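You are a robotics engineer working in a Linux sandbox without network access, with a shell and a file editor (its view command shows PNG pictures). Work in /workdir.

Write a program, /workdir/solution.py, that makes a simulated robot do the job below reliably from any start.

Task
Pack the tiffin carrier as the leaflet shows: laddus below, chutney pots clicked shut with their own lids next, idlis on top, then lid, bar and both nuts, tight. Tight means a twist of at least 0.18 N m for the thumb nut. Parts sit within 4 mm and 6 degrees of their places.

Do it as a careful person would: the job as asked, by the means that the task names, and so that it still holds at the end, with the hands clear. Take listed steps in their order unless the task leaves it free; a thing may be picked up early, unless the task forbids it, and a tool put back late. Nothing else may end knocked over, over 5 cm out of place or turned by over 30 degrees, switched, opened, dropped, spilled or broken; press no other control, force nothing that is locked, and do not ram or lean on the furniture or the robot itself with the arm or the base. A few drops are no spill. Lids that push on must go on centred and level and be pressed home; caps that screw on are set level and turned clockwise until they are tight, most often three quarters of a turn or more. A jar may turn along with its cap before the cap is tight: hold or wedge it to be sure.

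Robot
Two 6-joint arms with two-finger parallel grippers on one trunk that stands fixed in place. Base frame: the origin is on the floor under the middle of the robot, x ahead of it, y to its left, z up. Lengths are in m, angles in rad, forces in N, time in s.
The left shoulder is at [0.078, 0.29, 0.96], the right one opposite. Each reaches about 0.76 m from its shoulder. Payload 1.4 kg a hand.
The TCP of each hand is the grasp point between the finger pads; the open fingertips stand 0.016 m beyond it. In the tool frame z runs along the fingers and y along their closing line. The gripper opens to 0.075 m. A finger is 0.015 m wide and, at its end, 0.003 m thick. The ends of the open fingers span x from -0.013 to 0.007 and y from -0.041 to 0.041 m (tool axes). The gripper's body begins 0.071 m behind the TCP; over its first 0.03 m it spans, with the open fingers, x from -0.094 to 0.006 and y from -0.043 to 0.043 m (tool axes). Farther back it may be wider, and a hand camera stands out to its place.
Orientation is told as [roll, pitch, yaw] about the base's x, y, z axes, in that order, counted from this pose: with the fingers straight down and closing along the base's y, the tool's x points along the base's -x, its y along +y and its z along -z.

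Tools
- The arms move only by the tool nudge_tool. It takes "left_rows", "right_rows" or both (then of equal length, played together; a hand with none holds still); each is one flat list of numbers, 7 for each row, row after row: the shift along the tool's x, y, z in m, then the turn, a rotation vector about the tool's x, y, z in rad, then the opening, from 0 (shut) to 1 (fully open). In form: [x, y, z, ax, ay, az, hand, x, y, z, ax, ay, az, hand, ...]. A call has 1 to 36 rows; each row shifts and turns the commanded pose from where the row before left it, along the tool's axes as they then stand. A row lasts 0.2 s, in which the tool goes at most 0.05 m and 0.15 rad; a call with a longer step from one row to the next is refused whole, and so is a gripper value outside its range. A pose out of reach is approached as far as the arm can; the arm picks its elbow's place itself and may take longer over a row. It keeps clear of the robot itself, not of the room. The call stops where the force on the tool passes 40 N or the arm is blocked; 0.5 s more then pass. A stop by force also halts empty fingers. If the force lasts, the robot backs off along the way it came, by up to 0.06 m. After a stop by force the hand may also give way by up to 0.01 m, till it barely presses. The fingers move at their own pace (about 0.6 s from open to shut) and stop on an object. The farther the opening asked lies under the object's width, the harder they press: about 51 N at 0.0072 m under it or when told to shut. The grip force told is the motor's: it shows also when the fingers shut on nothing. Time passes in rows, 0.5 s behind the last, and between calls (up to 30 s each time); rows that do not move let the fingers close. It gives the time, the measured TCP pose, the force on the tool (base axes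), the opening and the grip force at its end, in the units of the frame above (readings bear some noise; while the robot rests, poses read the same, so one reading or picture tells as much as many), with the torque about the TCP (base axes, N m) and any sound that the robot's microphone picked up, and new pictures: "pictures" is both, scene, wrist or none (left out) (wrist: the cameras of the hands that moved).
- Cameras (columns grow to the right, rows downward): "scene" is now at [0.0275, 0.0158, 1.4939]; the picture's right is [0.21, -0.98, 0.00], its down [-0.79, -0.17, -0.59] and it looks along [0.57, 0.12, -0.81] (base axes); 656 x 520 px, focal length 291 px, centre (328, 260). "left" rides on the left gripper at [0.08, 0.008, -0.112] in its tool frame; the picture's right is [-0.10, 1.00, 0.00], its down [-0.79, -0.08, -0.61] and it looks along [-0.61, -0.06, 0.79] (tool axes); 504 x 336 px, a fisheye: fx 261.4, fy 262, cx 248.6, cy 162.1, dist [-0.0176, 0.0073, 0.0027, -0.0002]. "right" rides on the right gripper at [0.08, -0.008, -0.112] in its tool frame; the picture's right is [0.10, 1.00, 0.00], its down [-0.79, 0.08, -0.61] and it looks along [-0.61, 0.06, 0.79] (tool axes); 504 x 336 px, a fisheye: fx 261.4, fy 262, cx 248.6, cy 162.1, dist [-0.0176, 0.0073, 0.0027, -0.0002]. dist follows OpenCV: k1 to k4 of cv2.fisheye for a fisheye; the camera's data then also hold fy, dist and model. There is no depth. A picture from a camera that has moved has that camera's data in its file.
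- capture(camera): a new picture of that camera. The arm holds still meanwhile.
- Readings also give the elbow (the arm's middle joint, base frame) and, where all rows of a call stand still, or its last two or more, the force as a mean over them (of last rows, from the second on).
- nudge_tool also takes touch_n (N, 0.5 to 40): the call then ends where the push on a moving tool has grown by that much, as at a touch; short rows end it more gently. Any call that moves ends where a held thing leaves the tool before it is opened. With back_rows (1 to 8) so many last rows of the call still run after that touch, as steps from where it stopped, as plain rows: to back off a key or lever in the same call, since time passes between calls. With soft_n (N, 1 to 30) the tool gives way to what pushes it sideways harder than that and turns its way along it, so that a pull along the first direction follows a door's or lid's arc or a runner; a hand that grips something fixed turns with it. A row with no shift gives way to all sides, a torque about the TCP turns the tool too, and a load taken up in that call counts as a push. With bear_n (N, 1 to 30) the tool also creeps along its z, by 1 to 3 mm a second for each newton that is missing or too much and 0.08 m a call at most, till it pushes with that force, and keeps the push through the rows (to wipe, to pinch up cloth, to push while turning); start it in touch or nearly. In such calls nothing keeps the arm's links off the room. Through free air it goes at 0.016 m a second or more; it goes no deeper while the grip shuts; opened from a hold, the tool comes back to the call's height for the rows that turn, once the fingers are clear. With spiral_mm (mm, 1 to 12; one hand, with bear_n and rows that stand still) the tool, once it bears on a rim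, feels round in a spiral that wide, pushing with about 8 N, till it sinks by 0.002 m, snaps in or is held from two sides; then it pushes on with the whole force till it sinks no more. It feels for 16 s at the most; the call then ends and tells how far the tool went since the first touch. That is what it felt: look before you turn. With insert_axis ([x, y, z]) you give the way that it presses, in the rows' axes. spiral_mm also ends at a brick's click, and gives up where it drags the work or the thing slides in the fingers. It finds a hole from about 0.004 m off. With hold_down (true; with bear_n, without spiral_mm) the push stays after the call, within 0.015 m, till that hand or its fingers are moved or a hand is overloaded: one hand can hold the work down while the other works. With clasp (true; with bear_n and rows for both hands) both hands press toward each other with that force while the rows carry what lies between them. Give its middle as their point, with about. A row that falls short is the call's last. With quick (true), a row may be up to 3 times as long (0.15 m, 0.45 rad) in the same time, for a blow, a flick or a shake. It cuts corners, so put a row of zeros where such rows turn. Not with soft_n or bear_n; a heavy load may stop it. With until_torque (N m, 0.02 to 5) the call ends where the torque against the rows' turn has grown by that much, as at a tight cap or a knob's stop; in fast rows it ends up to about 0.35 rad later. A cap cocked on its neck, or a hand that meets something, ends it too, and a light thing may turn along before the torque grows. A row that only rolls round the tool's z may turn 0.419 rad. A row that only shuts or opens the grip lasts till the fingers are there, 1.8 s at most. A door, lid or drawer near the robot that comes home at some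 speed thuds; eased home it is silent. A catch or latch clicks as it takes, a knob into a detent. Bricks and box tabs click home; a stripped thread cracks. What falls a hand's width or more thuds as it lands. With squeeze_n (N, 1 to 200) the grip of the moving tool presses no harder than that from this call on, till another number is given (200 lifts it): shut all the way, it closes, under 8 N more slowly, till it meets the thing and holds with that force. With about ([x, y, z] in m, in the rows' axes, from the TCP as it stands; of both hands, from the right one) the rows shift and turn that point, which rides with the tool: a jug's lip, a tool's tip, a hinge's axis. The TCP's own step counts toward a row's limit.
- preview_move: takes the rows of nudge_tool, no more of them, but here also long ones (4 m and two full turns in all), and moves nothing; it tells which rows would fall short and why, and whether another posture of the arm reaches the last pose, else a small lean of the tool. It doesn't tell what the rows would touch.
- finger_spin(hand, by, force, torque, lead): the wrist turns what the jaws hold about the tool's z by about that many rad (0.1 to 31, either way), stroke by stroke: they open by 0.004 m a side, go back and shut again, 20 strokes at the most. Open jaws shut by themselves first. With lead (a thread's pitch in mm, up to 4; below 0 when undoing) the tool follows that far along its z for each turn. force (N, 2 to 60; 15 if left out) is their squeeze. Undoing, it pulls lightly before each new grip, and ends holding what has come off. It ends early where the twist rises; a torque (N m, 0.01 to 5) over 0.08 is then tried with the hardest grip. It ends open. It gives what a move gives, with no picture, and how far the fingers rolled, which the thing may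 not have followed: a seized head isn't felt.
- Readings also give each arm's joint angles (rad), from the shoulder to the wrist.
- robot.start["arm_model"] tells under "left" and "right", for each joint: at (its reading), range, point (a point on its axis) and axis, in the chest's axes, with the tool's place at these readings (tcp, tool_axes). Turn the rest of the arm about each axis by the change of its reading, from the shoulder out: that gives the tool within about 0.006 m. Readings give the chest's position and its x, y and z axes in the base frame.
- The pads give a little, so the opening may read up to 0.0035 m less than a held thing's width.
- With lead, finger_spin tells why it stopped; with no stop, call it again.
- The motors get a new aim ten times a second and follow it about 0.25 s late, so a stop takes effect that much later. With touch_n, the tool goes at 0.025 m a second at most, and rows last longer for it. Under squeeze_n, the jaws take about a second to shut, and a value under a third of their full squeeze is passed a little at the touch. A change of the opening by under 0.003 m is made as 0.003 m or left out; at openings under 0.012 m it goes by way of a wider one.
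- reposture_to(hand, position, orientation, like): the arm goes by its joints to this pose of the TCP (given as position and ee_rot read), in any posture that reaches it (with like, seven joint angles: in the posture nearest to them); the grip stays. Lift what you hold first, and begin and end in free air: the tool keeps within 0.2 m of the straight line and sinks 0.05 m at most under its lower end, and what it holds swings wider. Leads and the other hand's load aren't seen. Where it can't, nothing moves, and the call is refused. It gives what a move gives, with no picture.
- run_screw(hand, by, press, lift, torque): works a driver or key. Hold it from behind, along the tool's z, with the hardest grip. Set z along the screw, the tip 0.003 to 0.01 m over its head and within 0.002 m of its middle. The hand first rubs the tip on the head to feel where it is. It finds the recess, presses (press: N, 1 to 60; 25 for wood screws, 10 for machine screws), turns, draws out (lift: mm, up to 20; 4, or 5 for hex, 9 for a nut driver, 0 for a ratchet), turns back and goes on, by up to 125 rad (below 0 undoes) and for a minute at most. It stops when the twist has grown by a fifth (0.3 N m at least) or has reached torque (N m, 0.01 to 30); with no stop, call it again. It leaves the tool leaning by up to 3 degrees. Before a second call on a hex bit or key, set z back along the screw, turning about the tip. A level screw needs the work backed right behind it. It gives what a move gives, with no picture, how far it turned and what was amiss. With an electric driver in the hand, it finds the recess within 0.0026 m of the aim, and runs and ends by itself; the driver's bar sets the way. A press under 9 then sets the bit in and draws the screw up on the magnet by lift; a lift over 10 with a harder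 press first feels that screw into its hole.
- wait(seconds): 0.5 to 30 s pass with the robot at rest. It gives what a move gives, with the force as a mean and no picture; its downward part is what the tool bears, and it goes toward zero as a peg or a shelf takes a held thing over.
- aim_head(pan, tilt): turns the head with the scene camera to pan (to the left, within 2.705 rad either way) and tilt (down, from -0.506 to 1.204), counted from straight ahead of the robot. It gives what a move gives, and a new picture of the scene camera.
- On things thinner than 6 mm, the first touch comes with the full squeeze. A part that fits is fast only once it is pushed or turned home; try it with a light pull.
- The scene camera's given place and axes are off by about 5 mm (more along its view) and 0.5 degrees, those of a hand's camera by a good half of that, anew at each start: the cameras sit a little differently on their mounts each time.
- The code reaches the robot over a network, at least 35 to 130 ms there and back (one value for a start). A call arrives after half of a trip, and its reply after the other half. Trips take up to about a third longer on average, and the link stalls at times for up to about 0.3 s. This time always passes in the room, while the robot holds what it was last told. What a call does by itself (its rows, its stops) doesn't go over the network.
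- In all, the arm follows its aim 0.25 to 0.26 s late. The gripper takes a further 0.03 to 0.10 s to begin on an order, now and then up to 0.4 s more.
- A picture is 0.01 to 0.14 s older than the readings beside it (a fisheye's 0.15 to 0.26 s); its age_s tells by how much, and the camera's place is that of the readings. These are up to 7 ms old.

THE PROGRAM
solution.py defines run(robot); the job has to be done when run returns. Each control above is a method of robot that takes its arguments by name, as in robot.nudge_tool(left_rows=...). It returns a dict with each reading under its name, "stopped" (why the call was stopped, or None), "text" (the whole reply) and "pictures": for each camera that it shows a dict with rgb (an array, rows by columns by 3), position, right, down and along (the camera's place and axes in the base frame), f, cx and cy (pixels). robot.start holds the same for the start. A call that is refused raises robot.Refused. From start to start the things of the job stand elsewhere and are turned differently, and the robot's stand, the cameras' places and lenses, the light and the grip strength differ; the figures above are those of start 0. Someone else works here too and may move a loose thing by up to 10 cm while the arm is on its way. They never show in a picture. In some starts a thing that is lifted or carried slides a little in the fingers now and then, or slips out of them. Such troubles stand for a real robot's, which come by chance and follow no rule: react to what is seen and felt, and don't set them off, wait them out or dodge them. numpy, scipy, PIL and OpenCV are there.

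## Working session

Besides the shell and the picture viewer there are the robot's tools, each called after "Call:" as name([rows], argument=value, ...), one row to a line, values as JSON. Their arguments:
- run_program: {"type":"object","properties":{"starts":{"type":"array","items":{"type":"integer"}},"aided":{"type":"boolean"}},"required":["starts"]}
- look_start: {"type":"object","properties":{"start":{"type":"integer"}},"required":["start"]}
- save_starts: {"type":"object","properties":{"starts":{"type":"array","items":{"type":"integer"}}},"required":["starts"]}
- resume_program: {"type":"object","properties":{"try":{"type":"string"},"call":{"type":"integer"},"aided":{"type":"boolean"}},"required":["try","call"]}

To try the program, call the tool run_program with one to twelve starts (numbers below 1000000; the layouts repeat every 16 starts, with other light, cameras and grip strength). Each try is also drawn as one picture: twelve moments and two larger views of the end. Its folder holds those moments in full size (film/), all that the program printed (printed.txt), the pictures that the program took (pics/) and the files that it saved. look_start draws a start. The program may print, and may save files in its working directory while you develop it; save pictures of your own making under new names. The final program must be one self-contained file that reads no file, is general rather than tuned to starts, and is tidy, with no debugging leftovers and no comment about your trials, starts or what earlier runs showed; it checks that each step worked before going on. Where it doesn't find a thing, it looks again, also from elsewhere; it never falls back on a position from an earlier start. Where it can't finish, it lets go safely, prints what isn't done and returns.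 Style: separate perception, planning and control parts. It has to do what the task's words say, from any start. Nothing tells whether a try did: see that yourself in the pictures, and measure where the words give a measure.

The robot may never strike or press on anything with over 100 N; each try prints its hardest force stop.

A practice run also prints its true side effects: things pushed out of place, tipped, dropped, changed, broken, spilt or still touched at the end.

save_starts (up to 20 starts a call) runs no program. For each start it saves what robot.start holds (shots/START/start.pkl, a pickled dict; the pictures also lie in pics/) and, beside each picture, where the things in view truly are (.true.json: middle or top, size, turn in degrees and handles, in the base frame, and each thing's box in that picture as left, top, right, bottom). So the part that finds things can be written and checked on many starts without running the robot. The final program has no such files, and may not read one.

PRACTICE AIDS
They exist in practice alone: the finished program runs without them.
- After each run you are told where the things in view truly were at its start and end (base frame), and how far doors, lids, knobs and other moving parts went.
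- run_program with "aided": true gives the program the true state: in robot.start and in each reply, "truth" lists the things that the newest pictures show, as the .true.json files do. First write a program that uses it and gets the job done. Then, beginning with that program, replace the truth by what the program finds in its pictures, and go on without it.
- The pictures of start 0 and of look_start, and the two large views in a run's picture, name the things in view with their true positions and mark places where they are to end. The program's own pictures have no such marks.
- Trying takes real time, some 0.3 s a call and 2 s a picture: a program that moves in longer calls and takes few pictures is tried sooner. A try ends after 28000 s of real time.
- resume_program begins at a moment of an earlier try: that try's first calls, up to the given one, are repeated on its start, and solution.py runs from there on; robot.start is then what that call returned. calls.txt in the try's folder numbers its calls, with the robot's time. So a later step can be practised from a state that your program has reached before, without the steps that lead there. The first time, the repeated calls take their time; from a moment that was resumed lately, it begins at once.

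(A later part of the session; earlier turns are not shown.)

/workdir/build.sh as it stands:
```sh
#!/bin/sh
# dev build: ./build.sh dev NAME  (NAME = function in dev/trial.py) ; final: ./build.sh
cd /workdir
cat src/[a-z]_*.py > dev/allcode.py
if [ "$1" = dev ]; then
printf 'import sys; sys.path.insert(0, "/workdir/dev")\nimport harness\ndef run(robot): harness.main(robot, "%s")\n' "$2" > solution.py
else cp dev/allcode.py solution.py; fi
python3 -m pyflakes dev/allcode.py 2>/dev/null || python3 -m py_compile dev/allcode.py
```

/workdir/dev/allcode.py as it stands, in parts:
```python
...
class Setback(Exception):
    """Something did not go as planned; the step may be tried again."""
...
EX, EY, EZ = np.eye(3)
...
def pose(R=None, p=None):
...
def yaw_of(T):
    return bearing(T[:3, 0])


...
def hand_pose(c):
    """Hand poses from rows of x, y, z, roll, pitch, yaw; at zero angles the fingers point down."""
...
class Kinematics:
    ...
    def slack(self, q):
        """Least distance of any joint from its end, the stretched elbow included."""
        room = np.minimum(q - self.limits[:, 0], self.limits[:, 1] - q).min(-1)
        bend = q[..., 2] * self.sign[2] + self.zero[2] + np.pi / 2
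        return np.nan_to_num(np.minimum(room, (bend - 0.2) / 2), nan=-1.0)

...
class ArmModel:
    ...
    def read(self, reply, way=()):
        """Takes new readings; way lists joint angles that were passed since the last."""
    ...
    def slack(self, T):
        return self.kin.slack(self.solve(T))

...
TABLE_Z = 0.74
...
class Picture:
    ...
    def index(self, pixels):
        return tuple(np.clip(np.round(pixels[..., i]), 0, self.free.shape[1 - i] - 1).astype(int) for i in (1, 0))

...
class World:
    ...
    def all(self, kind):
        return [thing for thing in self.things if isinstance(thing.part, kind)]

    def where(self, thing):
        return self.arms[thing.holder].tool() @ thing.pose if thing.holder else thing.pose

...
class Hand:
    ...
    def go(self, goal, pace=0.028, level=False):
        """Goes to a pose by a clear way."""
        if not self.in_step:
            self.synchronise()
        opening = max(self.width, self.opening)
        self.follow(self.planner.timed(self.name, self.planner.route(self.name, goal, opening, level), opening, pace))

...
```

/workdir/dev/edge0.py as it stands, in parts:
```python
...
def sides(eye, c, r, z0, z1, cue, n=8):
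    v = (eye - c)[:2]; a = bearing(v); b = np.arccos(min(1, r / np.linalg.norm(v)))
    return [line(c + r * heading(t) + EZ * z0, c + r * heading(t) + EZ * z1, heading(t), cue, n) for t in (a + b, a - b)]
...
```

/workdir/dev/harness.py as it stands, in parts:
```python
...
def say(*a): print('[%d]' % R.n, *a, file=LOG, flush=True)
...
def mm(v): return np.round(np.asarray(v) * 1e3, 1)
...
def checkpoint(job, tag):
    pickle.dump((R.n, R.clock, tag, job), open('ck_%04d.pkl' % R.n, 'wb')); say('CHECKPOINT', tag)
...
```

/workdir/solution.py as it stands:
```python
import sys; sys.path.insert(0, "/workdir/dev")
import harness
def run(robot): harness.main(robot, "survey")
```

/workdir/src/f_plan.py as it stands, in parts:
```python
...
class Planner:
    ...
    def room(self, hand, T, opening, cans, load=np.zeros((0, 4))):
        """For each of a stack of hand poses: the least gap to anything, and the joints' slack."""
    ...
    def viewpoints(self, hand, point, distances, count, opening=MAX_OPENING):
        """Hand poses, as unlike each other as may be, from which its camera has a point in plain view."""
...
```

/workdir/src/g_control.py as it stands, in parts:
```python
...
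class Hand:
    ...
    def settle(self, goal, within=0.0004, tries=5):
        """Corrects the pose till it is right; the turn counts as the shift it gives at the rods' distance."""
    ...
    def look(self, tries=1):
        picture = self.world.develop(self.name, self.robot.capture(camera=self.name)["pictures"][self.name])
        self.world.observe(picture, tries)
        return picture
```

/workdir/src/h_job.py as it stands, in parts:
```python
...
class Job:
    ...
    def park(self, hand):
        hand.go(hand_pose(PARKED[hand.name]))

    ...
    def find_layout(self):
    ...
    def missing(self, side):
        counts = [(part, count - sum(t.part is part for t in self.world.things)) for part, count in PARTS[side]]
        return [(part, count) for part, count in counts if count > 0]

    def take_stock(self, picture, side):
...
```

```bash
cd /workdir && cat src/f_plan.py src/g_control.py src/h_job.py
```

```text
# =====================================================================================
# Planning: room for the hand, ways between poses, viewpoints, and how to hold things.
# A hand pose is planned as x, y, z, roll, pitch, yaw (see hand_pose).
# =====================================================================================

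AMPLE_ROOM = 0.03
ARM_LENGTH = 0.3        # weighs a turn of the hand against a shift
TRUNK_FRONT, TRUNK_TOP = 0.10, 1.0
SIDE_ROOM = {"left": 0.25, "right": 0.10}   # how far past the outer edge of the trays an arm may swing
BACK_ROOM = 0.07                            # and how far past their far edge


def spheres_round(cans):
    """Small spheres along the lower and upper edges of cans."""
    rings = [ring(np.array([x, y, z]), r - 0.002, "", max(6, int(r / 0.0016)))[0]
             for x, y, _, r, bottom, top in cans for z in {bottom + 0.002, max(top - 0.002, bottom + 0.002)}]
    points = np.vstack(rings)
    return np.c_[points, np.full(len(points), 0.002)]


def distance_to_cans(spheres, cans):
    """Least gap between each set of spheres and the cans, which count as standing on the table."""
    flat = np.float32(spheres.reshape(-1, 4))
    gaps = np.full(len(flat), AMPLE_ROOM, np.float32)
    index = np.arange(len(flat))
    x, y, z, r = flat.T
    for cx, cy, inner, outer, _, top in np.float32(cans[np.argsort(-cans[:, 5])]):
        low = z - r < top + AMPLE_ROOM
        if not low.all():
            index, x, y, z, r = (a[low] for a in (index, x, y, z, r))
        rho = np.sqrt((x - cx) ** 2 + (y - cy) ** 2)
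        near = np.flatnonzero(rho - r < outer + AMPLE_ROOM)
        side = np.maximum(rho[near] - outer, inner - rho[near] if inner > 0 else -1)
        above = z[near] - top
        here = np.hypot(np.maximum(side, 0), np.maximum(above, 0)) + np.minimum(np.maximum(side, above), 0) - r[near]
        gaps[index[near]] = np.minimum(gaps[index[near]], here)
    return gaps.reshape(spheres.shape[:-1]).min(-1)


def path_length(way):
    steps = np.diff(way, axis=-2)
    return np.maximum(np.linalg.norm(steps[..., :3], axis=-1), ARM_LENGTH * np.linalg.norm(steps[..., 3:], axis=-1))


def subdivided(way, parts):
    t = (np.arange(parts) / parts)[:, None]
    legs = way[..., :-1, None, :] * (1 - t) + way[..., 1:, None, :] * t
    return np.concatenate([legs.reshape(way.shape[:-2] + (-1, 6)), way[..., -1:, :]], -2)


class Planner:
    def __init__(self, world):
        self.world = world
        self.unknown_top = TABLE_Z + ROD_TOP     # things not found yet may stand this high
        self.dice = np.random.default_rng(0)

    def load(self, hand):
        """Spheres round what the hand holds, in its tool frame."""
        held = [thing for thing in self.world.things if thing.holder == hand]
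        return np.vstack([np.zeros((0, 4))] + [carried(t.pose, spheres_round(t.part.cans())) for t in held])

    def obstacles(self, hand, without=()):
        world = self.world
        cans = [world.cans([*without] + [thing for thing in world.things if thing.holder == hand])]
        x, y = np.linspace(-1, 1, 21) * (TRAY_HALF_X - 0.006), np.linspace(-1, 1, 21) * (TRAY_HALF_Y - 0.006)
        rim = np.vstack([grid(x, y[[0, -1]], [0]), grid(x[[0, -1]], y, [0])])
        for tray in world.all(Tray):
            cans.append(np.c_[apply(tray.pose, rim)[:, :2], np.tile([0, 0.008, 0, TABLE_Z + TRAY_RIM - 0.004], (len(rim), 1))])
        cans.append([[*arm.kin.shoulder[:2], 0, 0.055, 0, 1.05] for arm in world.arms.values()])
        return np.vstack(cans)

    def room(self, hand, T, opening, cans, load=np.zeros((0, 4))):
        """For each of a stack of hand poses: the least gap to anything, and the joints' slack."""
        arm = self.world.arms[hand]
        q = arm.solve(T)
        slack, gaps = arm.kin.slack(q), np.full(T.shape[:-2], -AMPLE_ROOM)
        reached = slack > -0.2
        own = carried(T[reached], np.vstack([hand_spheres(opening), load]))
        links = arm.link_spheres(q[reached])
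        lowest = (own[..., 2] - own[..., 3]).min(-1)
        over_table = lowest - self.unknown_top
        over_table = np.where((self.unknown_top > TABLE_Z) | (over_table < 0), over_table, 3 * over_table)
        trunk = (np.maximum(own[..., 0] - TRUNK_FRONT, own[..., 2] - TRUNK_TOP) - own[..., 3]).min(-1)
        whole = np.concatenate([own[:, ::6], own[:, -len(load) - 12:], links], 1)
        gaps[reached] = np.min([distance_to_cans(own, cans), distance_to_cans(links[:, 9:], cans), over_table, trunk,
                                self.inside_bounds(whole), self.from_other_arm(hand, whole)], 0)
        return gaps, slack

    def inside_bounds(self, spheres):
        trays = np.array([tray.pose[:2, 3] for tray in self.world.all(Tray)])
        if len(trays) < 2:
            return np.full(len(spheres), AMPLE_ROOM)
        x, y, z, r = np.moveaxis(spheres, -1, 0)
        left = trays[:, 1].max() + TRAY_HALF_Y + SIDE_ROOM["left"] - y
        right = y - (trays[:, 1].min() - TRAY_HALF_Y - SIDE_ROOM["right"])
        back = trays[:, 0].max() + TRAY_HALF_X + BACK_ROOM - x
        return (np.minimum(np.minimum(left, right), back) - r).min(-1) + 0.02

    def from_other_arm(self, hand, spheres):
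        other = self.world.arms[other_hand(hand)].spheres()
        other = np.vstack([other[:-30:5], other[-30:]])
        gaps = np.full(len(spheres), AMPLE_ROOM)
        near = np.flatnonzero(np.abs(spheres[..., 1, None] - np.percentile(other[:, 1], [0, 50, 100])).min((1, 2)) < 0.14)
        for chunk in np.array_split(near, len(near) // 200 + 1):
            part = spheres[chunk]
            squares = ((part[..., :3] ** 2).sum(-1)[..., None] + (other[:, :3] ** 2).sum(-1)
                       - 2 * part[..., :3] @ other[:, :3].T)
            gaps[chunk] = (np.sqrt(np.abs(squares)) - part[..., 3:] - other[:, 3]).min((1, 2), initial=1.0) - 0.01
        return gaps

    def route(self, hand, goal, opening, level):
        """Corners of a clear way from where the hand is to the goal; level keeps its lean between the ends' leans."""
        ends = np.array([hand_coordinates(self.world.arms[hand].tool()), hand_coordinates(goal)])
        cans, load = self.obstacles(hand), self.load(hand)
        end_gaps, end_slack = self.room(hand, hand_pose(ends), opening, cans, load)

        def fault(ways, parts):
            poses = subdivided(ways, parts)
            gaps, slack = self.room(hand, hand_pose(poses), opening, cans, load)
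            away = [np.linalg.norm(poses[..., :3] - end[:3], axis=-1) for end in ends]
            wanted = np.minimum(np.minimum(*(g - 0.002 + 0.2 * d for g, d in zip(end_gaps, away))), 0.018)
            return np.maximum((wanted - gaps).max(-1), 0) + 0.4 * np.maximum(min(0.04, *end_slack) - 0.005 - slack.min(-1), 0)

        if fault(ends[None], 30)[0] == 0:
            return ends
        middle = ends + [[0.15], [-0.15]] * (ends[1] - ends[0]) + [0, 0, 0.03, 0, 0, 0]
        spread = np.tile([0.06, 0.05, 0.05, 0.0, 0.0 if level else 0.2, 0.3], (2, 1))
        best, least = None, np.inf
        for round_ in range(9):
            corners = middle + spread * self.dice.normal(size=(50, 2, 6)) * self.dice.uniform(0.2, 1.2, (50, 1, 1))
            ways = np.concatenate([np.tile(ends[:1], (50, 1, 1)), corners, np.tile(ends[1:], (50, 1, 1))], 1)
            faults = fault(ways, 10)
            costs = 40 * faults + path_length(ways).sum(-1)
            order = np.argsort(costs)
            if costs[order[0]] < least:
                best, least, left_over = ways[order[0]], costs[order[0]], faults[order[0]]
            if left_over == 0 and round_ >= 1:
                break
            middle, spread = (best[1:3] + corners[order[:5]].mean(0)) / 2, spread * 0.85
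        if left_over > 0.008:
            raise Setback(f"the {hand} hand finds no clear way")
        return best

    def timed(self, hand, way, opening, pace):
        """One pose for each row: slow where there is little room and toward the ends."""
        dense = subdivided(way, 24)
        along = np.r_[0, np.cumsum(path_length(dense))]
        gaps = self.room(hand, hand_pose(dense), opening, self.obstacles(hand), self.load(hand))[0]
        limits = np.clip(gaps, min(0.006, pace), pace)
        limits = (limits + 0.4 * np.abs(along[:, None] - along)).min(1)
        marks = [0.0]
        while marks[-1] < along[-1]:
            ease = min(0.004 + 0.7 * marks[-1], 0.0012 + 0.55 * (along[-1] - marks[-1]))
            marks.append(min(marks[-1] + min(np.interp(marks[-1], along, limits), ease), along[-1]))
        return hand_pose(np.array([np.interp(marks[1:] or [0.0], along, column) for column in dense.T]).T)

    def viewpoints(self, hand, point, distances, count, opening=MAX_OPENING):
        """Hand poses, as unlike each other as may be, from which its camera has a point in plain view."""
        arm, n = self.world.arms[hand], 1200
        outward = bearing(point - arm.kin.shoulder)
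        draw = self.dice.uniform
        R = (about(2, outward + draw(-0.4, 0.4, n)) @ about(1, -draw(-0.2, 0.6, n)) @ about(0, draw(-0.25, 0.25, n))
             @ about(2, draw(-1.3, 1.3, n)) @ FINGERS_DOWN)
        T = np.tile(np.eye(4), (n, 1, 1))
        T[:, :3, :3] = R
        T[:, :3, 3] = point - R @ arm.mount()[:3, 3] - (R @ unit([-0.33, 0, 0.94])) * draw(*distances, (n, 1))
        T = T[arm.slack(T) > 0.08]
        T = T[self.room(hand, T, opening, self.obstacles(hand), self.load(hand))[0] > 0.025]
        if len(T) == 0:
            return []
        q = arm.solve(T) * [2, 2, 2, 1.5, 1.5, 0.7]
        chosen = [np.linalg.norm(q - np.median(q, 0), axis=1).argmin()]
        while len(chosen) < count:
            chosen.append(np.linalg.norm(q[:, None] - q[chosen], axis=2).min(1).argmax())
        tour = chosen[:1]
        while set(chosen) - set(tour):
            tour.append(min(set(chosen) - set(tour), key=lambda i: np.linalg.norm(q[i] - q[tour[-1]])))
        return list(T[tour])

    def ease(self, hand, T, opening, cans, lift, load=np.zeros((0, 4))):
        """How well poses suit the hand, as a gap in m: room round it, and reach there and lifted."""
        arm = self.world.arms[hand]
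        raised = T.copy()
        raised[..., 2, 3] += lift
        ease = 0.1 * np.minimum(arm.slack(T), arm.slack(raised) + 0.02) - 0.001
        fit = ease > 0
        ease[fit] = np.minimum(ease[fit], self.room(hand, T[fit], opening, cans, load)[0])
        return ease


# =====================================================================================
# Control: turns wanted poses of the real hand into rows, ahead of the joints' friction.
# =====================================================================================

STIFFNESS = np.array([80.0, 80.0, 80.0, 10.0, 10.0, 10.0])
LAG = np.array([0.0, 0.0, 0.0, 0.08, 0.08, 0.08])
ROW_TIME, MOST_ROWS = 0.2, 36
FULL_SQUEEZE = 200


class Friction:
    """Learns for each joint how far its aim must lead it: a bias, and a band to either side."""

    def __init__(self, kin):
        self.kin = kin
        self.state = np.zeros((6, 2))
        self.doubt = np.tile(np.eye(2) * 0.005 ** 2, (6, 1, 1))

    def band(self, q):
        torques = np.abs(self.kin.weight_torques(q))
        return np.array([0.007, 0.004, 0.012, 0.018, 0.016, 0.014]) + torques * [0, 0.0023, 0.0015, 0.003, 0.003, 0]

    def lead(self, q, side):
        return self.state[:, 0] + side * (self.band(q) + self.state[:, 1])

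    def forget(self, bias, band):
        self.doubt += np.diag([bias ** 2, band ** 2])

    def learn(self, q, side, lead):
        H = np.stack([np.ones(6), side], 1)
        spread = np.einsum("jab,jb->ja", self.doubt, H)
        gain = spread / ((spread * H).sum(1) + 0.001 ** 2)[:, None] * np.abs(side)[:, None]
        self.state += gain * np.clip(lead - self.lead(q, side), -0.012, 0.012)[:, None]
        self.doubt -= gain[:, :, None] * spread[:, None, :]


class Hand:
    def __init__(self, robot, world, planner, name):
        self.robot, self.world, self.planner, self.name = robot, world, planner, name
        self.arm = world.arms[name]
        self.friction = Friction(self.arm.kin)
        self.aim = self.arm.q       # joint angles of the commanded pose
        self.in_step = False        # whether aim is known to be what the robot was told
        self.opening = MAX_OPENING  # as commanded
        self.squeeze = FULL_SQUEEZE
        self.reply = robot.start

    @property
    def at(self):
        return self.arm.tool()

    @property
    def width(self):
        return self.arm.opening

    # ---- calls ----

    def take_readings(self, reply, way=()):
        self.reply = reply
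        for name, arm in self.world.arms.items():
            arm.read(reply, way if name == self.name else ())

    def synchronise(self):
        """Makes the commanded pose a known one: where the hand is."""
        T = self.arm.kin.tool(self.arm.q)
        c = [float(v) for v in hand_coordinates(T)]
        self.aim = self.arm.q
        try:
            self.take_readings(self.robot.reposture_to(hand=self.name, position=c[:3], orientation=c[3:],
                                                       like=[float(v) for v in np.insert(self.arm.q, 2, 0.0)]))
            self.in_step = True
        except self.robot.Refused:
            self.in_step = False

    def send(self, aims, way=(), **options):
        """Plays joint aims, one a row. Raises a Setback if the robot stops short."""
        rows, last = [], self.aim
        for aim in aims:
            distance, angle = gap(*self.arm.kin.tool(np.array([last, aim])))
            count = int(max(distance / 0.046, angle / 0.138)) + 1
            between = np.linspace(last, aim, count + 1)
            T = self.arm.kin.tool(between)
            rows += [(move_of(inverse(T[i]) @ T[i + 1]), between[i + 1]) for i in range(count)]
            last = aim
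        for first in range(0, len(rows), MOST_ROWS):
            batch = rows[first:first + MOST_ROWS]
            flat = [float(v) for row, _ in batch for v in (*row, self.opening / MAX_OPENING)]
            reply = self.robot.nudge_tool(**{self.name + "_rows": flat}, **options)
            stopped = reply["stopped"] or ("commanded pose is now" in reply["text"] and "it fell short")
            self.take_readings(reply, way if first + MOST_ROWS >= len(rows) and not stopped else ())
            self.aim = batch[-1][1]
            if stopped:
                self.aim, self.in_step = self.arm.q, False
                raise Stopped(f"the {self.name} hand was stopped: {stopped}")

    def within_limits(self, q):
        limits = self.arm.kin.limits
        return np.clip(q, limits[:, 0] + 0.003, limits[:, 1] - 0.003)

    # ---- moves ----

    def follow(self, poses, rest=2, free=True):
        """Takes the real hand through poses, one a row."""
        arm, way, sides = self.arm, [], []
        q, flank = arm.q, arm.side
        side = np.clip((self.aim - q - self.friction.state[:, 0]) / self.friction.band(q), -1, 1)
        for T in poses:
            flank = arm.side_after(flank, arm.solve(T, flank) - q)
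            target = arm.solve(T, flank)
            if arm.kin.slack(target) < -0.08:
                raise Setback(f"the {self.name} hand cannot reach that far")
            side = np.clip(side + (target - q) / 0.0015, -1, 1)
            q = target
            way.append(q)
            sides.append(side)
        way, sides = np.array(way), np.array(sides)
        speeds = np.diff(np.vstack([arm.q, way]), axis=0) / ROW_TIME
        aims = way + self.friction.lead(way, 0.95 * sides)
        before = arm.q
        self.send(self.within_limits(np.vstack([aims + LAG * speeds] + [aims[-1]] * rest)), way[:-3])
        travel = min(np.linalg.norm(way[-1] - before), 1.0)
        self.friction.forget(0.0003 + 0.003 * travel, 0.0003 + 0.002 * travel)
        if free:
            steady = np.abs(way[-1] - np.vstack([before, way])[max(len(way) - 6, 0)]) > 0.004
            self.friction.learn(arm.q, np.round(sides[-1]) * (steady & (np.abs(sides[-1]) == 1)), self.aim - arm.q)

    def go(self, goal, pace=0.028, level=False):
        """Goes to a pose by a clear way."""
        if not self.in_step:
            self.synchronise()
        opening = max(self.width, self.opening)
        self.follow(self.planner.timed(self.name, self.planner.route(self.name, goal, opening, level), opening, pace))

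    def straight(self, goal, pace=0.012, free=True):
        way = np.array([hand_coordinates(self.at), hand_coordinates(goal)])
        self.follow(self.planner.timed(self.name, way, self.width, pace), free=free)

    def trim(self, goal, free=True):
        """One small corrective step toward a pose; joints that are near enough stay put."""
        arm, before = self.arm, self.arm.q
        error = arm.solve(goal, arm.side) - before
        side = np.sign(error) * (np.abs(error) > [0.0003, 0.0003, 0.0004, 0.0007, 0.0007, 0.0012])
        error = arm.solve(goal, arm.side_after(arm.side, error * np.abs(side))) - before
        now, usual = self.aim - before, self.friction.lead(before, side)
        lead = np.where(side * (now - usual) > -0.002, now, usual - 0.0007 * side)
        lead = usual + np.clip(lead - usual, -0.008, 0.008)
        aim = self.within_limits(before + np.where(side == 0, usual + 0.6 * (now - usual), error + lead))
        self.send([self.aim + 0.7 * (aim - self.aim), aim, aim])
        self.friction.forget(0.0003, 0.0003)
        if free:
            self.friction.learn(arm.q, side * (side * (arm.q - before) > 0.0005), self.aim - arm.q)

    def settle(self, goal, within=0.0004, tries=5):
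        """Corrects the pose till it is right; the turn counts as the shift it gives at the rods' distance."""
        for _ in range(tries):
            distance, angle = gap(self.at, goal)
            if max(distance, ROD_X * angle) < within:
                return True
            self.trim(goal)
        return False

    def set_grip(self, opening, squeeze=FULL_SQUEEZE, rows=3):
        self.opening = float(np.clip(opening, 0.0, MAX_OPENING))
        options = {} if squeeze == self.squeeze else {"squeeze_n": squeeze}
        self.squeeze = squeeze
        self.send([self.aim] * rows, **options)

    def look(self, tries=1):
        picture = self.world.develop(self.name, self.robot.capture(camera=self.name)["pictures"][self.name])
        self.world.observe(picture, tries)
        return picture


# =====================================================================================
# The job.
# =====================================================================================

PARKED = {"left": (0.14, 0.48, 0.99, 0.0, 0.0, 0.9), "right": (0.21, -0.30, 1.0, 0.0, 0.0, 0.0)}
PARTS = {"left": [(Tin(), 3), (Lid(), 1)],
         "right": [(Laddu(), 4), (Idli(), 4), (Cap("red"), 1), (Cap("green"), 1), (Pot("red"), 1), (Pot("green"), 1),
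                   (Bar(), 1), (Nut(), 2)]}


def first_spread(part):
    spread = on_level(0.004, 0.08 if part.period else 0.0)
    spread[2] = LADDU_CUP if isinstance(part, Laddu) else 0.0
    return spread


class Job:
    def __init__(self, robot):
        self.robot = robot
        self.world = World(robot.start)
        self.planner = Planner(self.world)
        self.hands = {name: Hand(robot, self.world, self.planner, name) for name in HANDS}
        self.trays, self.frame, self.seat_votes = {}, None, {}

    # ---- looking round ----

    def park(self, hand):
        hand.go(hand_pose(PARKED[hand.name]))

    def overview(self, pan=0.1, tilt=0.98):
        reply = self.robot.aim_head(pan=pan, tilt=tilt)
        self.hands["left"].take_readings(reply)
        picture = self.world.develop("scene", reply["pictures"]["scene"])
        self.world.observe(picture, 3)
        return picture

    def find_layout(self):
        world = self.world
        for hand in self.hands.values():
            self.park(hand)
        for pan, tilt in ((0.1, 0.98), (0.35, 0.9), (-0.2, 0.9), (0.1, 1.15)):
            picture = self.overview(pan, tilt)
            for T in world.find_trays(picture):
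                if all(gap(T, tray.pose)[0] > 0.2 for tray in world.all(Tray)):
                    world.track(picture, world.add(Tray(), T, on_level(0.01, 0.04)), 3)
            if len(world.all(Tray)) == 2:
                self.trays = dict(zip(HANDS, sorted(world.all(Tray), key=lambda tray: -tray.pose[1, 3])))
                middle = np.mean([tray.pose[:3, 3] for tray in self.trays.values()], 0)
                for T in world.find(picture, Frame(), middle, 0.24, TABLE_Z):
                    if world.ground(T[:3, 3]) == TABLE_Z:
                        self.frame = world.add(Frame(), T, on_level(0.005, 0.1))
                        self.frame.packed = True
                        world.track(picture, self.frame)
                        self.planner.unknown_top = TABLE_Z + TRAY_FLOOR + HANDLE_Z + HANDLE_R
                        return
        raise Setback("the trays and the frame were not found")

    def missing(self, side):
        counts = [(part, count - sum(t.part is part for t in self.world.things)) for part, count in PARTS[side]]
        return [(part, count) for part, count in counts if count > 0]

    def take_stock(self, picture, side):
        world = self.world
        for part, count in self.missing(side):
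            for T in world.find(picture, part, self.trays[side].pose[:3, 3], 0.2):
                if count > 0 and world.is_vacant(part, T):
                    world.track(picture, world.add(part, T, first_spread(part)))
                    count -= 1
        for tin in world.all(Tin):
            if tin.sight == "seen":
                self.seat_votes[tin] = self.seat_votes.get(tin, 0.0) + world.seat_evidence(picture, tin)

    def survey(self, side):
        """Looks at a tray from many sides: this finds its parts and calibrates the arm."""
        hand, tray, fixes = self.hands[side], self.trays[side], 0
        for offset, count in ((-0.02, 7), (0.06, 2), (0.0, 4), (0.08, 4)):
            for view in self.planner.viewpoints(side, tray.pose[:3, 3] + offset * EX, (0.24, 0.36), count):
                hand.go(view)
                picture = hand.look(10 if fixes < 3 else 2)
                fixes += tray.sight == "seen"
                if fixes >= 2 and tray.sight == "seen":
                    self.take_stock(picture, side)
            if fixes >= 8 and not self.missing(side):
                break
        if self.missing(side):
            raise Setback("not found: " + ", ".join(part.name for part, _ in self.missing(side)))
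        for view in self.planner.viewpoints(side, self.frame.pose[:3, 3] + 0.04 * EZ, (0.26, 0.38), 2):
            hand.go(view)
            hand.look(3)
        self.park(hand)
```

```bash
cd /workdir && cat dev/harness.py dev/trial.py dev/lib.py dev/fake.py dev/zoom.py dev/mont.py; ls runs; ls runs/007
```

```text
"""Dev only: logs calls, snapshots the world at each picture, checkpoints the job for resume_program."""
import pickle, time, glob, os, traceback, builtins
import allcode
from allcode import *
np.set_printoptions(precision=1, suppress=True, linewidth=220)
STD = ('clock', 'left_', 'right_', 'chest', 'head pan', 'stops so', 'left joints allow', 'right joints allow', 'taken')
class Proxy:
    def __init__(s, robot): s._r = robot; s.start = robot.start; s.Refused = robot.Refused; s.n = 0; s.clock = robot.start['clock']; s.log = open('calls.pkl', 'wb'); s.truth = {}; s.job = None
    def __reduce__(s): return (str, ('robot',))
    def __getattr__(s, name):
        def call(**kw):
            r = getattr(s._r, name)(**kw); s.n += 1; s.clock = r.get('clock', s.clock)
            if r.get('truth'): s.truth = r['truth']
            ex = [l for l in r['text'].split('\n') if not l.startswith(STD)]
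            if ex or r.get('stopped'): say('   >>', name, r.get('stopped'), ex)
            pickle.dump((s.n, name, kw, r), s.log); s.log.flush()
            return r
        return call
R = None; VERBOSE = dict(move=True, look=True)
def say(*a): print('[%d]' % R.n, *a, file=LOG, flush=True)
def tell(*a): say(*a); print('[%d]' % R.n, *a)
def mm(v): return np.round(np.asarray(v) * 1e3, 1)
def instrument():
    snaps = open('snaps.pkl', 'wb'); moves = open('moves.pkl', 'wb')
    develop, observe = World.develop, World.observe
    def develop2(w, cam, shot):
        pickle.dump((R.n, cam, None, w), snaps); snaps.flush(); return develop(w, cam, shot)
    def observe2(w, p, tries=1):
        c0 = w.camera(p); before = {t: t.pose for t in w.things}; observe(w, p, tries); d = move_of(inverse(c0) @ w.camera(p))
        def one(t):
            g = gap(before[t], t.pose)
            return '%s%s%.0f%s' % (t.part.name[:3] + ('C' if isinstance(t.part, Cap) else ''), {'seen': ':', 'missed': '!'}[t.sight], t.share * 100, '(%.1f,%.1f)' % (g[0] * 1e3, np.degrees(g[1])) if g[0] > .0007 or t.holder else '')
        if VERBOSE['look']: say('look', p.camera[0], 'cam %.1fmm %.2fdeg' % (np.linalg.norm(d[:3]) * 1e3, np.degrees(np.linalg.norm(d[3:]))), ' '.join(one(t) for t in w.things if t.sight != 'unseen'))
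    World.develop, World.observe = develop2, observe2
    for name in ('follow', 'trim'):
        def wrap_(f, name):
            def g(h, arg, *a, **k):
                q0, aim0, st = h.arm.q, h.aim, h.friction.state.copy(); f(h, arg, *a, **k); T = arg[-1] if name == 'follow' else arg
                e = h.arm.q - h.arm.solve(T, h.arm.side)
                pickle.dump((R.n, name, h.name, q0, aim0, h.arm.q, h.aim, e, st, h.arm.side), moves); moves.flush()
                if VERBOSE['move']: say(' ', name, h.name[0], len(arg) if name == 'follow' else '', mm(T[:3, 3]).round(), 'err', mm(h.at[:3, 3] - T[:3, 3]), '%.1fdeg' % np.degrees(gap(h.at, T)[1]), 'dq', mm(e), 'lead', mm(h.aim - h.arm.q).round(), 'w', mm(h.width))
            return g
        setattr(Hand, name, wrap_(getattr(Hand, name), name))
def checkpoint(job, tag):
    pickle.dump((R.n, R.clock, tag, job), open('ck_%04d.pkl' % R.n, 'wb')); say('CHECKPOINT', tag)
def restore(robot):
    for f in sorted(glob.glob('/workdir/runs/*/ck_*.pkl'), reverse=True):
        try: n, clock, tag, job = pickle.load(open(f, 'rb'))
        except Exception: continue
        if abs(clock - robot.start['clock']) < 0.25 and all(np.abs(a.q - np.array(robot.start[h + '_joint angles'])[JOINT_SLOTS]).max() < 0.004 for h, a in job.world.arms.items()):
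            job.robot = robot
            for h in job.hands.values(): h.robot = robot
            robot.n = n; print('restored', f, tag); return job, tag
    raise SystemExit('no checkpoint')
def main(robot, name):
    global R, LOG
    LOG = open('log.txt', 'w'); pickle.dump(robot.start, open('start.pkl', 'wb'))
    R = Proxy(robot); instrument(); t = time.time()
    import trial
    try:
        job, tag = restore(R) if robot.start['clock'] > 0 else (Job(R), None)
        getattr(trial, name)(job, tag)
    except Exception: traceback.print_exc(file=LOG); LOG.flush(); print(traceback.format_exc()[-500:])
    print('calls', R.n, 'clock', R.clock, 'real %.0f' % (time.time() - t), 'cpu %.0f' % time.process_time())
from harness import *
import harness
def show(job):
    for t in job.world.things: say('  ', t, mm(job.world.where(t)[:3, 3]), '%.1f' % np.degrees(yaw_of(t.pose)), '%.2f' % job.seat_votes.get(t, 0))
    for a in job.world.arms.values(): say(a.hand, *mm(a.errors).reshape(6, 6))
def survey(job, tag):
    job.find_layout(); job.survey('right'); job.survey('left'); job.planner.unknown_top = TABLE_Z
    show(job); checkpoint(job, 'surveyed')
    w = job.world; h = job.hands['right']
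    for kind, dz, dist, n in ((Bar, .02, (.13, .2), 4), (Nut, .005, (.125, .17), 3)):
        for v in job.planner.viewpoints('right', w.all(kind)[0].pose[:3, 3] + dz * EZ, dist, n):
            h.go(v); h.settle(v); h.look()
    for z, n in ((.17, 5), (.02, 3)):
        for v in job.planner.viewpoints('right', job.frame.pose[:3, 3] + z * EZ, (.13, .22), n):
            h.go(v); h.look()
    job.park(h); show(job)
import glob, pickle, sys, time
sys.path.insert(0,'/workdir/dev')
from allcode import *
import allcode
def stream(f):
    with open(f,'rb') as h:
        while True:
            try: yield pickle.load(h)
            except EOFError: return
def rundir(run): return sorted(glob.glob('/workdir/runs/%s*'%run))[0]
def snaps(run,want=None):
    C={n:r for n,_,_,r in stream(rundir(run)+'/calls.pkl') if r.get('pictures') and (want is None or n in want)}
    return {n:(cam,C[n]['pictures'][cam],w) for n,cam,_,w in stream(rundir(run)+'/snaps.pkl') if n in C}
def ck(run,n=''): return pickle.load(open(sorted(glob.glob(rundir(run)+'/ck_%s*.pkl'%n))[-1],'rb'))[3]
np.set_printoptions(precision=2,suppress=True,linewidth=220)
def overlay(w,pic,sc=2,things=None,rot=True):
    im=cv2.resize((255*(np.clip(pic.rgb[...,::-1],0,255)/255.)**.75).astype(np.uint8),None,fx=sc,fy=sc,interpolation=cv2.INTER_CUBIC)
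    e=cv2.resize(pic.free,None,fx=sc,fy=sc,interpolation=cv2.INTER_NEAREST); im[cv2.morphologyEx(e,cv2.MORPH_GRADIENT,np.ones((2,2),np.uint8))>0]=(255,200,0)
    for t in things or w.things:
        if t.lost or t.covered: continue
        T=w.where(t); sh=w.shown(pic,t.part,T,[t])
        if not sh.any(): continue
        T=inverse(w.camera(pic))@T; X,D,O,rows=(a[sh] for a in joined(t.part.outline(inverse(T)[:3,3])))
        at,ta,n=pic.project_edges(apply(T,X),D@T[:3,:3].T,O@T[:3,:3].T); off=pic.seek_edges(at,ta,n,rows,2.0)
        for a,o,f in zip(at,off,pic.is_free(at)):
            if f: cv2.circle(im,tuple(np.round(((a+.5)*sc-.5)*16).astype(int)),int(8+2*sc),(0,255,0) if abs(o)<.8 else (0,0,255),-1,cv2.LINE_AA,shift=4)
    return cv2.rotate(im,cv2.ROTATE_180) if rot and pic.camera!='scene' else im
def tile(a,cols,out='/workdir/dev/v.png'):
    h=max(i.shape[0] for i in a); w=max(i.shape[1] for i in a); a=[np.pad(i,((0,h-i.shape[0]),(0,w-i.shape[1]),(0,0))) for i in a]
    while len(a)%cols: a.append(a[0]*0)
    cv2.imwrite(out,np.vstack([np.hstack(a[i:i+cols]) for i in range(0,len(a),cols)]))
"""Kinematic stand-in robot (no pictures) to smoke-test planning code."""
import sys; sys.path.insert(0,'/workdir/dev')
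import pickle,time
from allcode import *
class Fake:
    class Refused(Exception): pass
    def __init__(s,n):
        s.start=pickle.load(open(f'/workdir/shots/{n}/start.pkl','rb')); s.r=dict(s.start); s.k={h:Kinematics(s.start,h) for h in HANDS}; s.T={h:read_pose(s.start,h) for h in HANDS}; s.n=0
    def rep(s):
        for h in HANDS:
            c=hand_coordinates(s.T[h]); s.r[h+'_position']=c[:3]; s.r[h+'_ee_rot']=c[3:]; s.r[h+'_joint angles']=np.insert(s.k[h].solve(s.T[h]),2,0)
        s.n+=1; return dict(s.r,stopped=None,text='')
    def reposture_to(s,**k): return s.rep()
    def nudge_tool(s,**k):
        for h in HANDS:
            for r in np.reshape(k.get(h+'_rows',[]),(-1,7)): s.T[h]=s.T[h]@small_move(r); s.r[h+'_grip_width']=r[6]*.075
        return s.rep()
if __name__=='__main__':
    for n in range(16):
        f=Fake(n); j=Job(f); t=time.time()
        for h in j.hands.values(): j.park(h)
        print(n,f.n,'%.1f'%(time.time()-t),[h.arm.kin.slack(h.arm.q).round(2) for h in j.hands.values()])
import cv2, numpy as np, sys, glob
# usage: zoom.py cols size  run:pic:u:v:half ...   (u,v in the upright picture)
def crop(spec, size):
    run,pic,u,v,h=spec.split(':'); u,v,h=int(u),int(v),int(h)
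    f=sorted(glob.glob(f'/workdir/runs/{run}*/pics/{pic}*.png'))[0]; im=cv2.imread(f)
    if 'scene' not in f: im=cv2.rotate(im,cv2.ROTATE_180)
    im=(255*(im/255.)**.65).astype(np.uint8); s=size/(2*h)
    out=cv2.warpAffine(im,np.array([[s,0,size/2-s*u],[0,s,size/2-s*v]]),(size,size),flags=cv2.INTER_CUBIC)
    cv2.putText(out,spec,(5,16),0,0.5,(0,255,255),1); return out
cols,size=int(sys.argv[1]),int(sys.argv[2]); a=[crop(s,size) for s in sys.argv[3:]]
while len(a)%cols: a.append(a[0]*0)
cv2.imwrite('/workdir/dev/v.png',np.vstack([np.hstack(a[i:i+cols]) for i in range(0,len(a),cols)]))
import cv2, numpy as np, sys, glob
def mont(files, scale=1.5, cols=2, out='/workdir/dev/v.png', rotate=True, gamma=0.75):
    a=[]
    for f in files:
        im=cv2.imread(f)
        if rotate and 'scene' not in f: im=cv2.rotate(im,cv2.ROTATE_180)
        im=(255*(im/255.)**gamma).astype(np.uint8)
        im=cv2.resize(im,(int(504*scale),int(336*scale)),interpolation=cv2.INTER_CUBIC)
        cv2.putText(im,f.split('/')[-1][:-4],(5,20),0,0.6,(0,255,255),2); a.append(im)
    while len(a)%cols: a.append(a[0]*0)
    cv2.imwrite(out,np.vstack([np.hstack(a[i:i+cols]) for i in range(0,len(a),cols)]))
if __name__=='__main__':
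    run=sys.argv[1]; sc=float(sys.argv[2]); cols=int(sys.argv[3])
    fs=[]
    for n in sys.argv[4:]: fs+=sorted(glob.glob(f'/workdir/runs/{run}*/pics/{n}*.png'))
    mont(fs,sc,cols)
002_start1
003_start1
004_start1
005_start1
006_start0
007_start0
007_start6ls: cannot access 'runs/007': No such file or directory
```

View /workdir/start0/pics/000_scene.png

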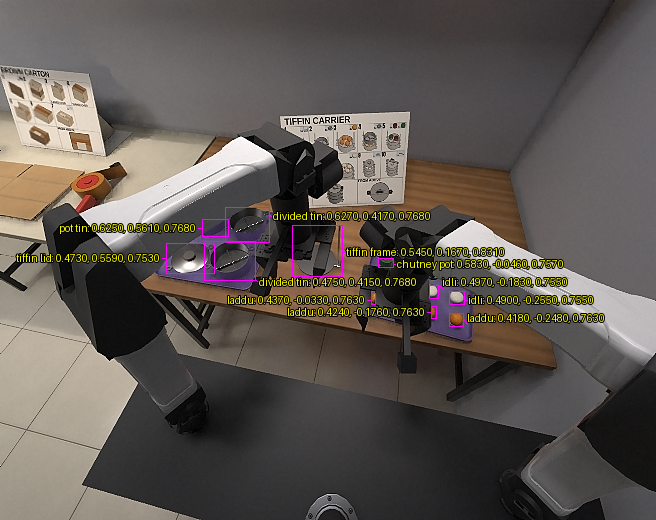

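```bash
cd /workdir && ls runs/007_start0 runs/007_start6; cat runs/007_start6/printed.txt | cut -c1-260 | tail -40
```

```text
runs/007_start0:
calls.pkl
calls.txt
film
film.png
moves.pkl
pics
printed.txt
snaps.pkl
solution.py

runs/007_start6:
calls.pkl
calls.txt
film
film.png
moves.pkl
pics
printed.txt
snaps.pkl
solution.py
[2]   follow l 24 [140. 480. 990.] err [-1.8  0.3  0.2] 0.8deg dq [ 2.   2.9 -1.8  4.6 12.8  0. ] lead [ -9.  11. -18. -22.   2. -13.] w 75.1
[4]   follow r 13 [ 210. -300. 1000.] err [ 0.6 -0.9 -1. ] 0.2deg dq [-4.7  4.8  1.  -2.8  0.6 -1.8] lead [ 11. -15.  18. -14. -16.  15.] w 75.1
[5] look s cam 0.0mm 0.00deg 
[6]   follow r 16 [ 477. -310.  872.] err [-2.9  2.  -0.2] 0.8deg dq [ 3.2  1.1 -2.3 14.7 -3.9 -0.4] lead [  6.  24. -18. -30.  22.  15.] w 75.1
[7] look r cam 4.1mm 4.99deg tra:92(3.1,0.1) fra:70(1.0,0.5)
[8]   follow r 14 [ 399. -371.  910.] err [-0.1 -0.5 -2.7] 0.4deg dq [ 0.8  6.1  1.6 -3.8  5.7  0.5] lead [ -7. -31.  16. -22. -21.  14.] w 75.1
[9] look r cam 2.4mm 0.12deg tra:99 fra:68(1.1,2.8)
[10]   follow r 29 [ 384. -374.  916.] err [ 0.3 -0.2  0.9] 0.2deg dq [ 0.5 -1.7 -1.   0.8  1.5 -3.2] lead [ -7. -22.  17. -24. -21. -10.] w 75.1
[11] look r cam 2.4mm 0.43deg tra:98 fra:76 lad:100 lad:100(1.3,0.0) idl:72 idl:72 idl:72 redC:72 greC:78 red:100 gre:100 bar:94 nut:72(1.3,0.0) nut:65
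[13]   follow r 39 [ 422. -264.  921.] err [-0.2  1.1  0.8] 0.3deg dq [ 2.   0.3 -5.2  7.3 -1.8 -2. ] lead [  9. -23.  21. -30.  22.  15.] w 75.1
[14] look r cam 1.1mm 0.10deg tra:100 lad:100 lad:100 lad:96(2.2,0.0) idl:88 idl:72 idl:72 redC:78 greC:78 red:100 gre:100 bar:100(0.8,0.2) nut:55 nut:52 lad:100(1.5,0.0) idl:72
[15]   follow r 11 [ 511. -254.  946.] err [-0.1  1.4 -0.4] 0.3deg dq [ 4.3  4.9 -7.3  6.   3.2  1.3] lead [  4.  21.  -8.   7.  18. -11.] w 75.1
[16] look r cam 1.6mm 0.18deg tra:100 lad:100 lad:100 idl:100 idl:100 idl:88 redC:82 greC:68 red:100 gre:93 bar:77 nut:56 lad:100 idl:100
Traceback (most recent call last):
  File "/workdir/dev/harness.py", line 60, in main
    getattr(trial, name)(job, tag)
    ~~~~~~~~~~~~~~~~~~~~^^^^^^^^^^
  File "/workdir/dev/trial.py", line 7, in survey
    job.find_layout(); job.survey('right'); job.survey('left'); job.planner.unknown_top = TABLE_Z
                       ~~~~~~~~~~^^^^^^^^^
  File "/workdir/dev/allcode.py", line 1551, in survey
    hand.go(view)
    ~~~~~~~^^^^^^
  File "/workdir/dev/allcode.py", line 1432, in go
    self.follow(self.planner.timed(self.name, self.planner.route(self.name, goal, opening, level), opening, pace))
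    ~~~~~~~~~~~^^^^^^^^^^^^^^^^^^^^^^^^^^^^^^^^^^^^^^^^^^^^^^^^^^^^^^^^^^^^^^^^^^^^^^^^^^^^^^^^^^^^^^^^^^^^^^^^^^^
  File "/workdir/dev/harness.py", line 37, in g
    q0, aim0, st = h.arm.q, h.aim, h.friction.state.copy(); f(h, arg, *a, **k); T = arg[-1] if name == 'follow' else arg
                                                            ~^^^^^^^^^^^^^^^^^
  File "/workdir/dev/allcode.py", line 1411, in follow
    raise Setback(f"the {self.name} hand cannot reach that far")
allcode.Setback: the right hand cannot reach that far
calls 16 clock 42.9 real 35 cpu 4
```

```bash
cd /workdir && python3 - <<'EOF'
import re
p='src/f_plan.py'; s=open(p).read()
s=s.replace("""        end_gaps, end_slack = self.room(hand, hand_pose(ends), opening, cans, load)
""","""        end_gaps, end_slack = self.room(hand, hand_pose(ends), opening, cans, load)
        if end_slack[1] < -0.02:
            raise Setback(f"the {hand} hand cannot reach that far")
        end_slack = np.maximum(end_slack, -0.05)
""")
open(p,'w').write(s)
p='src/h_job.py'; s=open(p).read()
i=s.index("    def survey(self, side):")
s=s[:i]+'''    def tour(self, hand, point, distances, count, tries=2):
        """Yields pictures of a point from several sides."""
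        for view in self.planner.viewpoints(hand.name, point, distances, count, hand.opening):
            if hand.arm.slack(view) > 0.03:
                try:
                    hand.go(view)
                except Setback:
                    continue
                yield hand.look(tries)

    def survey(self, side):
        """Looks at a tray from many sides: this finds its parts and calibrates the arm."""
        hand, tray, fixes = self.hands[side], self.trays[side], 0
        for offset, count in ((-0.02, 2), (-0.02, 6), (0.06, 2), (0.0, 4), (0.08, 4)):
            for picture in self.tour(hand, tray.pose[:3, 3] + offset * EX, (0.24, 0.36), count, 10 if fixes < 2 else 2):
                fixes += tray.sight == "seen"
                if fixes >= 2 and tray.sight == "seen":
                    self.take_stock(picture, side)
            if fixes >= 9 and not self.missing(side):
                break
        if self.missing(side):
            raise Setback("not found: " + ", ".join(part.name for part, _ in self.missing(side)))
        list(self.tour(hand, self.frame.pose[:3, 3] + 0.04 * EZ, (0.26, 0.38), 2, 3))
        self.park(hand)
'''
open(p,'w').write(s)
EOF
cat > dev/trial.py <<'EOF'
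from harness import *
import harness
def show(job):
    for t in job.world.things: say('  ', t, mm(job.world.where(t)[:3, 3]), '%.1f' % np.degrees(yaw_of(t.pose)), '%.2f' % job.seat_votes.get(t, 0))
    for a in job.world.arms.values(): say(a.hand, *mm(a.errors).reshape(6, 6))
def survey(job, tag):
    job.find_layout(); job.survey('right'); job.survey('left'); job.planner.unknown_top = TABLE_Z
    show(job); checkpoint(job, 'surveyed')
    w = job.world; h = job.hands['right']
    for kind, dz, dist, n in ((Bar, .02, (.13, .2), 4), (Nut, .005, (.125, .17), 3)):
        for v in job.planner.viewpoints('right', w.all(kind)[0].pose[:3, 3] + dz * EZ, dist, n):
            h.go(v); h.settle(v); h.look()
    for z, n in ((.17, 5), (.02, 3)):
        list(job.tour(h, job.frame.pose[:3, 3] + z * EZ, (.13, .22), n))
    job.park(h); show(job)
EOF
./build.sh dev survey
```

```text
(no output)
```

Call:
run_program(starts=[6], aided=true)

```text
start 6: the program ran to its end; ended at 311 s after 125 calls; force stops 0; side effects: none; picture: runs/008_start6/film.png
truly, at the start (base frame, m): tiffin frame middle [0.538, -0.036, 0.831], turned 34.0 degrees; divided tin middle [0.464, 0.215, 0.768], turned -58.0 degrees; pot tin middle [0.634, 0.337, 0.768], turned -48.0 degrees; divided tin middle [0.615, 0.195, 0.768], turned -56.0 degrees; tiffin lid middle [0.484, 0.358, 0.753], turned -50.0 degrees; laddu middle [0.426, -0.229, 0.763], turned -86.0 degrees; idli middle [0.499, -0.223, 0.755], turned -86.0 degrees; laddu middle [0.431, -0.301, 0.763], turned -86.0 degrees; idli middle [0.504, -0.295, 0.755], turned -86.0 degrees; laddu middle [0.436, -0.372, 0.763], turned -86.0 degrees; idli middle [0.498, -0.353, 0.755], turned 90.0 degrees; laddu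 middle [0.441, -0.444, 0.763], turned -86.0 degrees; idli middle [0.514, -0.439, 0.755], turned -86.0 degrees; chutney pot middle [0.572, -0.218, 0.757], turned -86.0 degrees; chutney pot middle [0.587, -0.434, 0.757], turned -86.0 degrees; carrying bar middle [0.649, -0.271, 0.772], turned -86.0 degrees
truly, at the end (base frame, m): tiffin frame middle [0.538, -0.036, 0.831], turned 34.0 degrees; divided tin middle [0.464, 0.215, 0.768], turned -58.0 degrees; pot tin middle [0.634, 0.337, 0.768], turned -48.0 degrees; divided tin middle [0.615, 0.195, 0.768], turned -56.0 degrees; tiffin lid middle [0.484, 0.358, 0.753], turned -50.0 degrees; laddu middle [0.426, -0.229, 0.763], turned -86.0 degrees; idli middle [0.499, -0.223, 0.755], turned -86.0 degrees; laddu middle [0.431, -0.301, 0.763], turned -86.0 degrees; idli middle [0.504, -0.295, 0.755], turned -86.0 degrees; laddu middle [0.436, -0.372, 0.763], turned -86.0 degrees; idli middle [0.498, -0.353, 0.755], turned 90.0 degrees; laddu middle [0.441, -0.444, 0.763], turned -86.0 degrees; idli middle [0.514, -0.439, 0.755], turned -86.0 degrees; chutney pot middle [0.572, -0.218, 0.757], turned -86.0 degrees; chutney pot middle [0.587, -0.434, 0.757], turned -86.0 degrees; carrying bar middle [0.649, -0.271, 0.772], turned -86.0 degrees
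calls 125 clock 310.9 real 278 cpu 19
```

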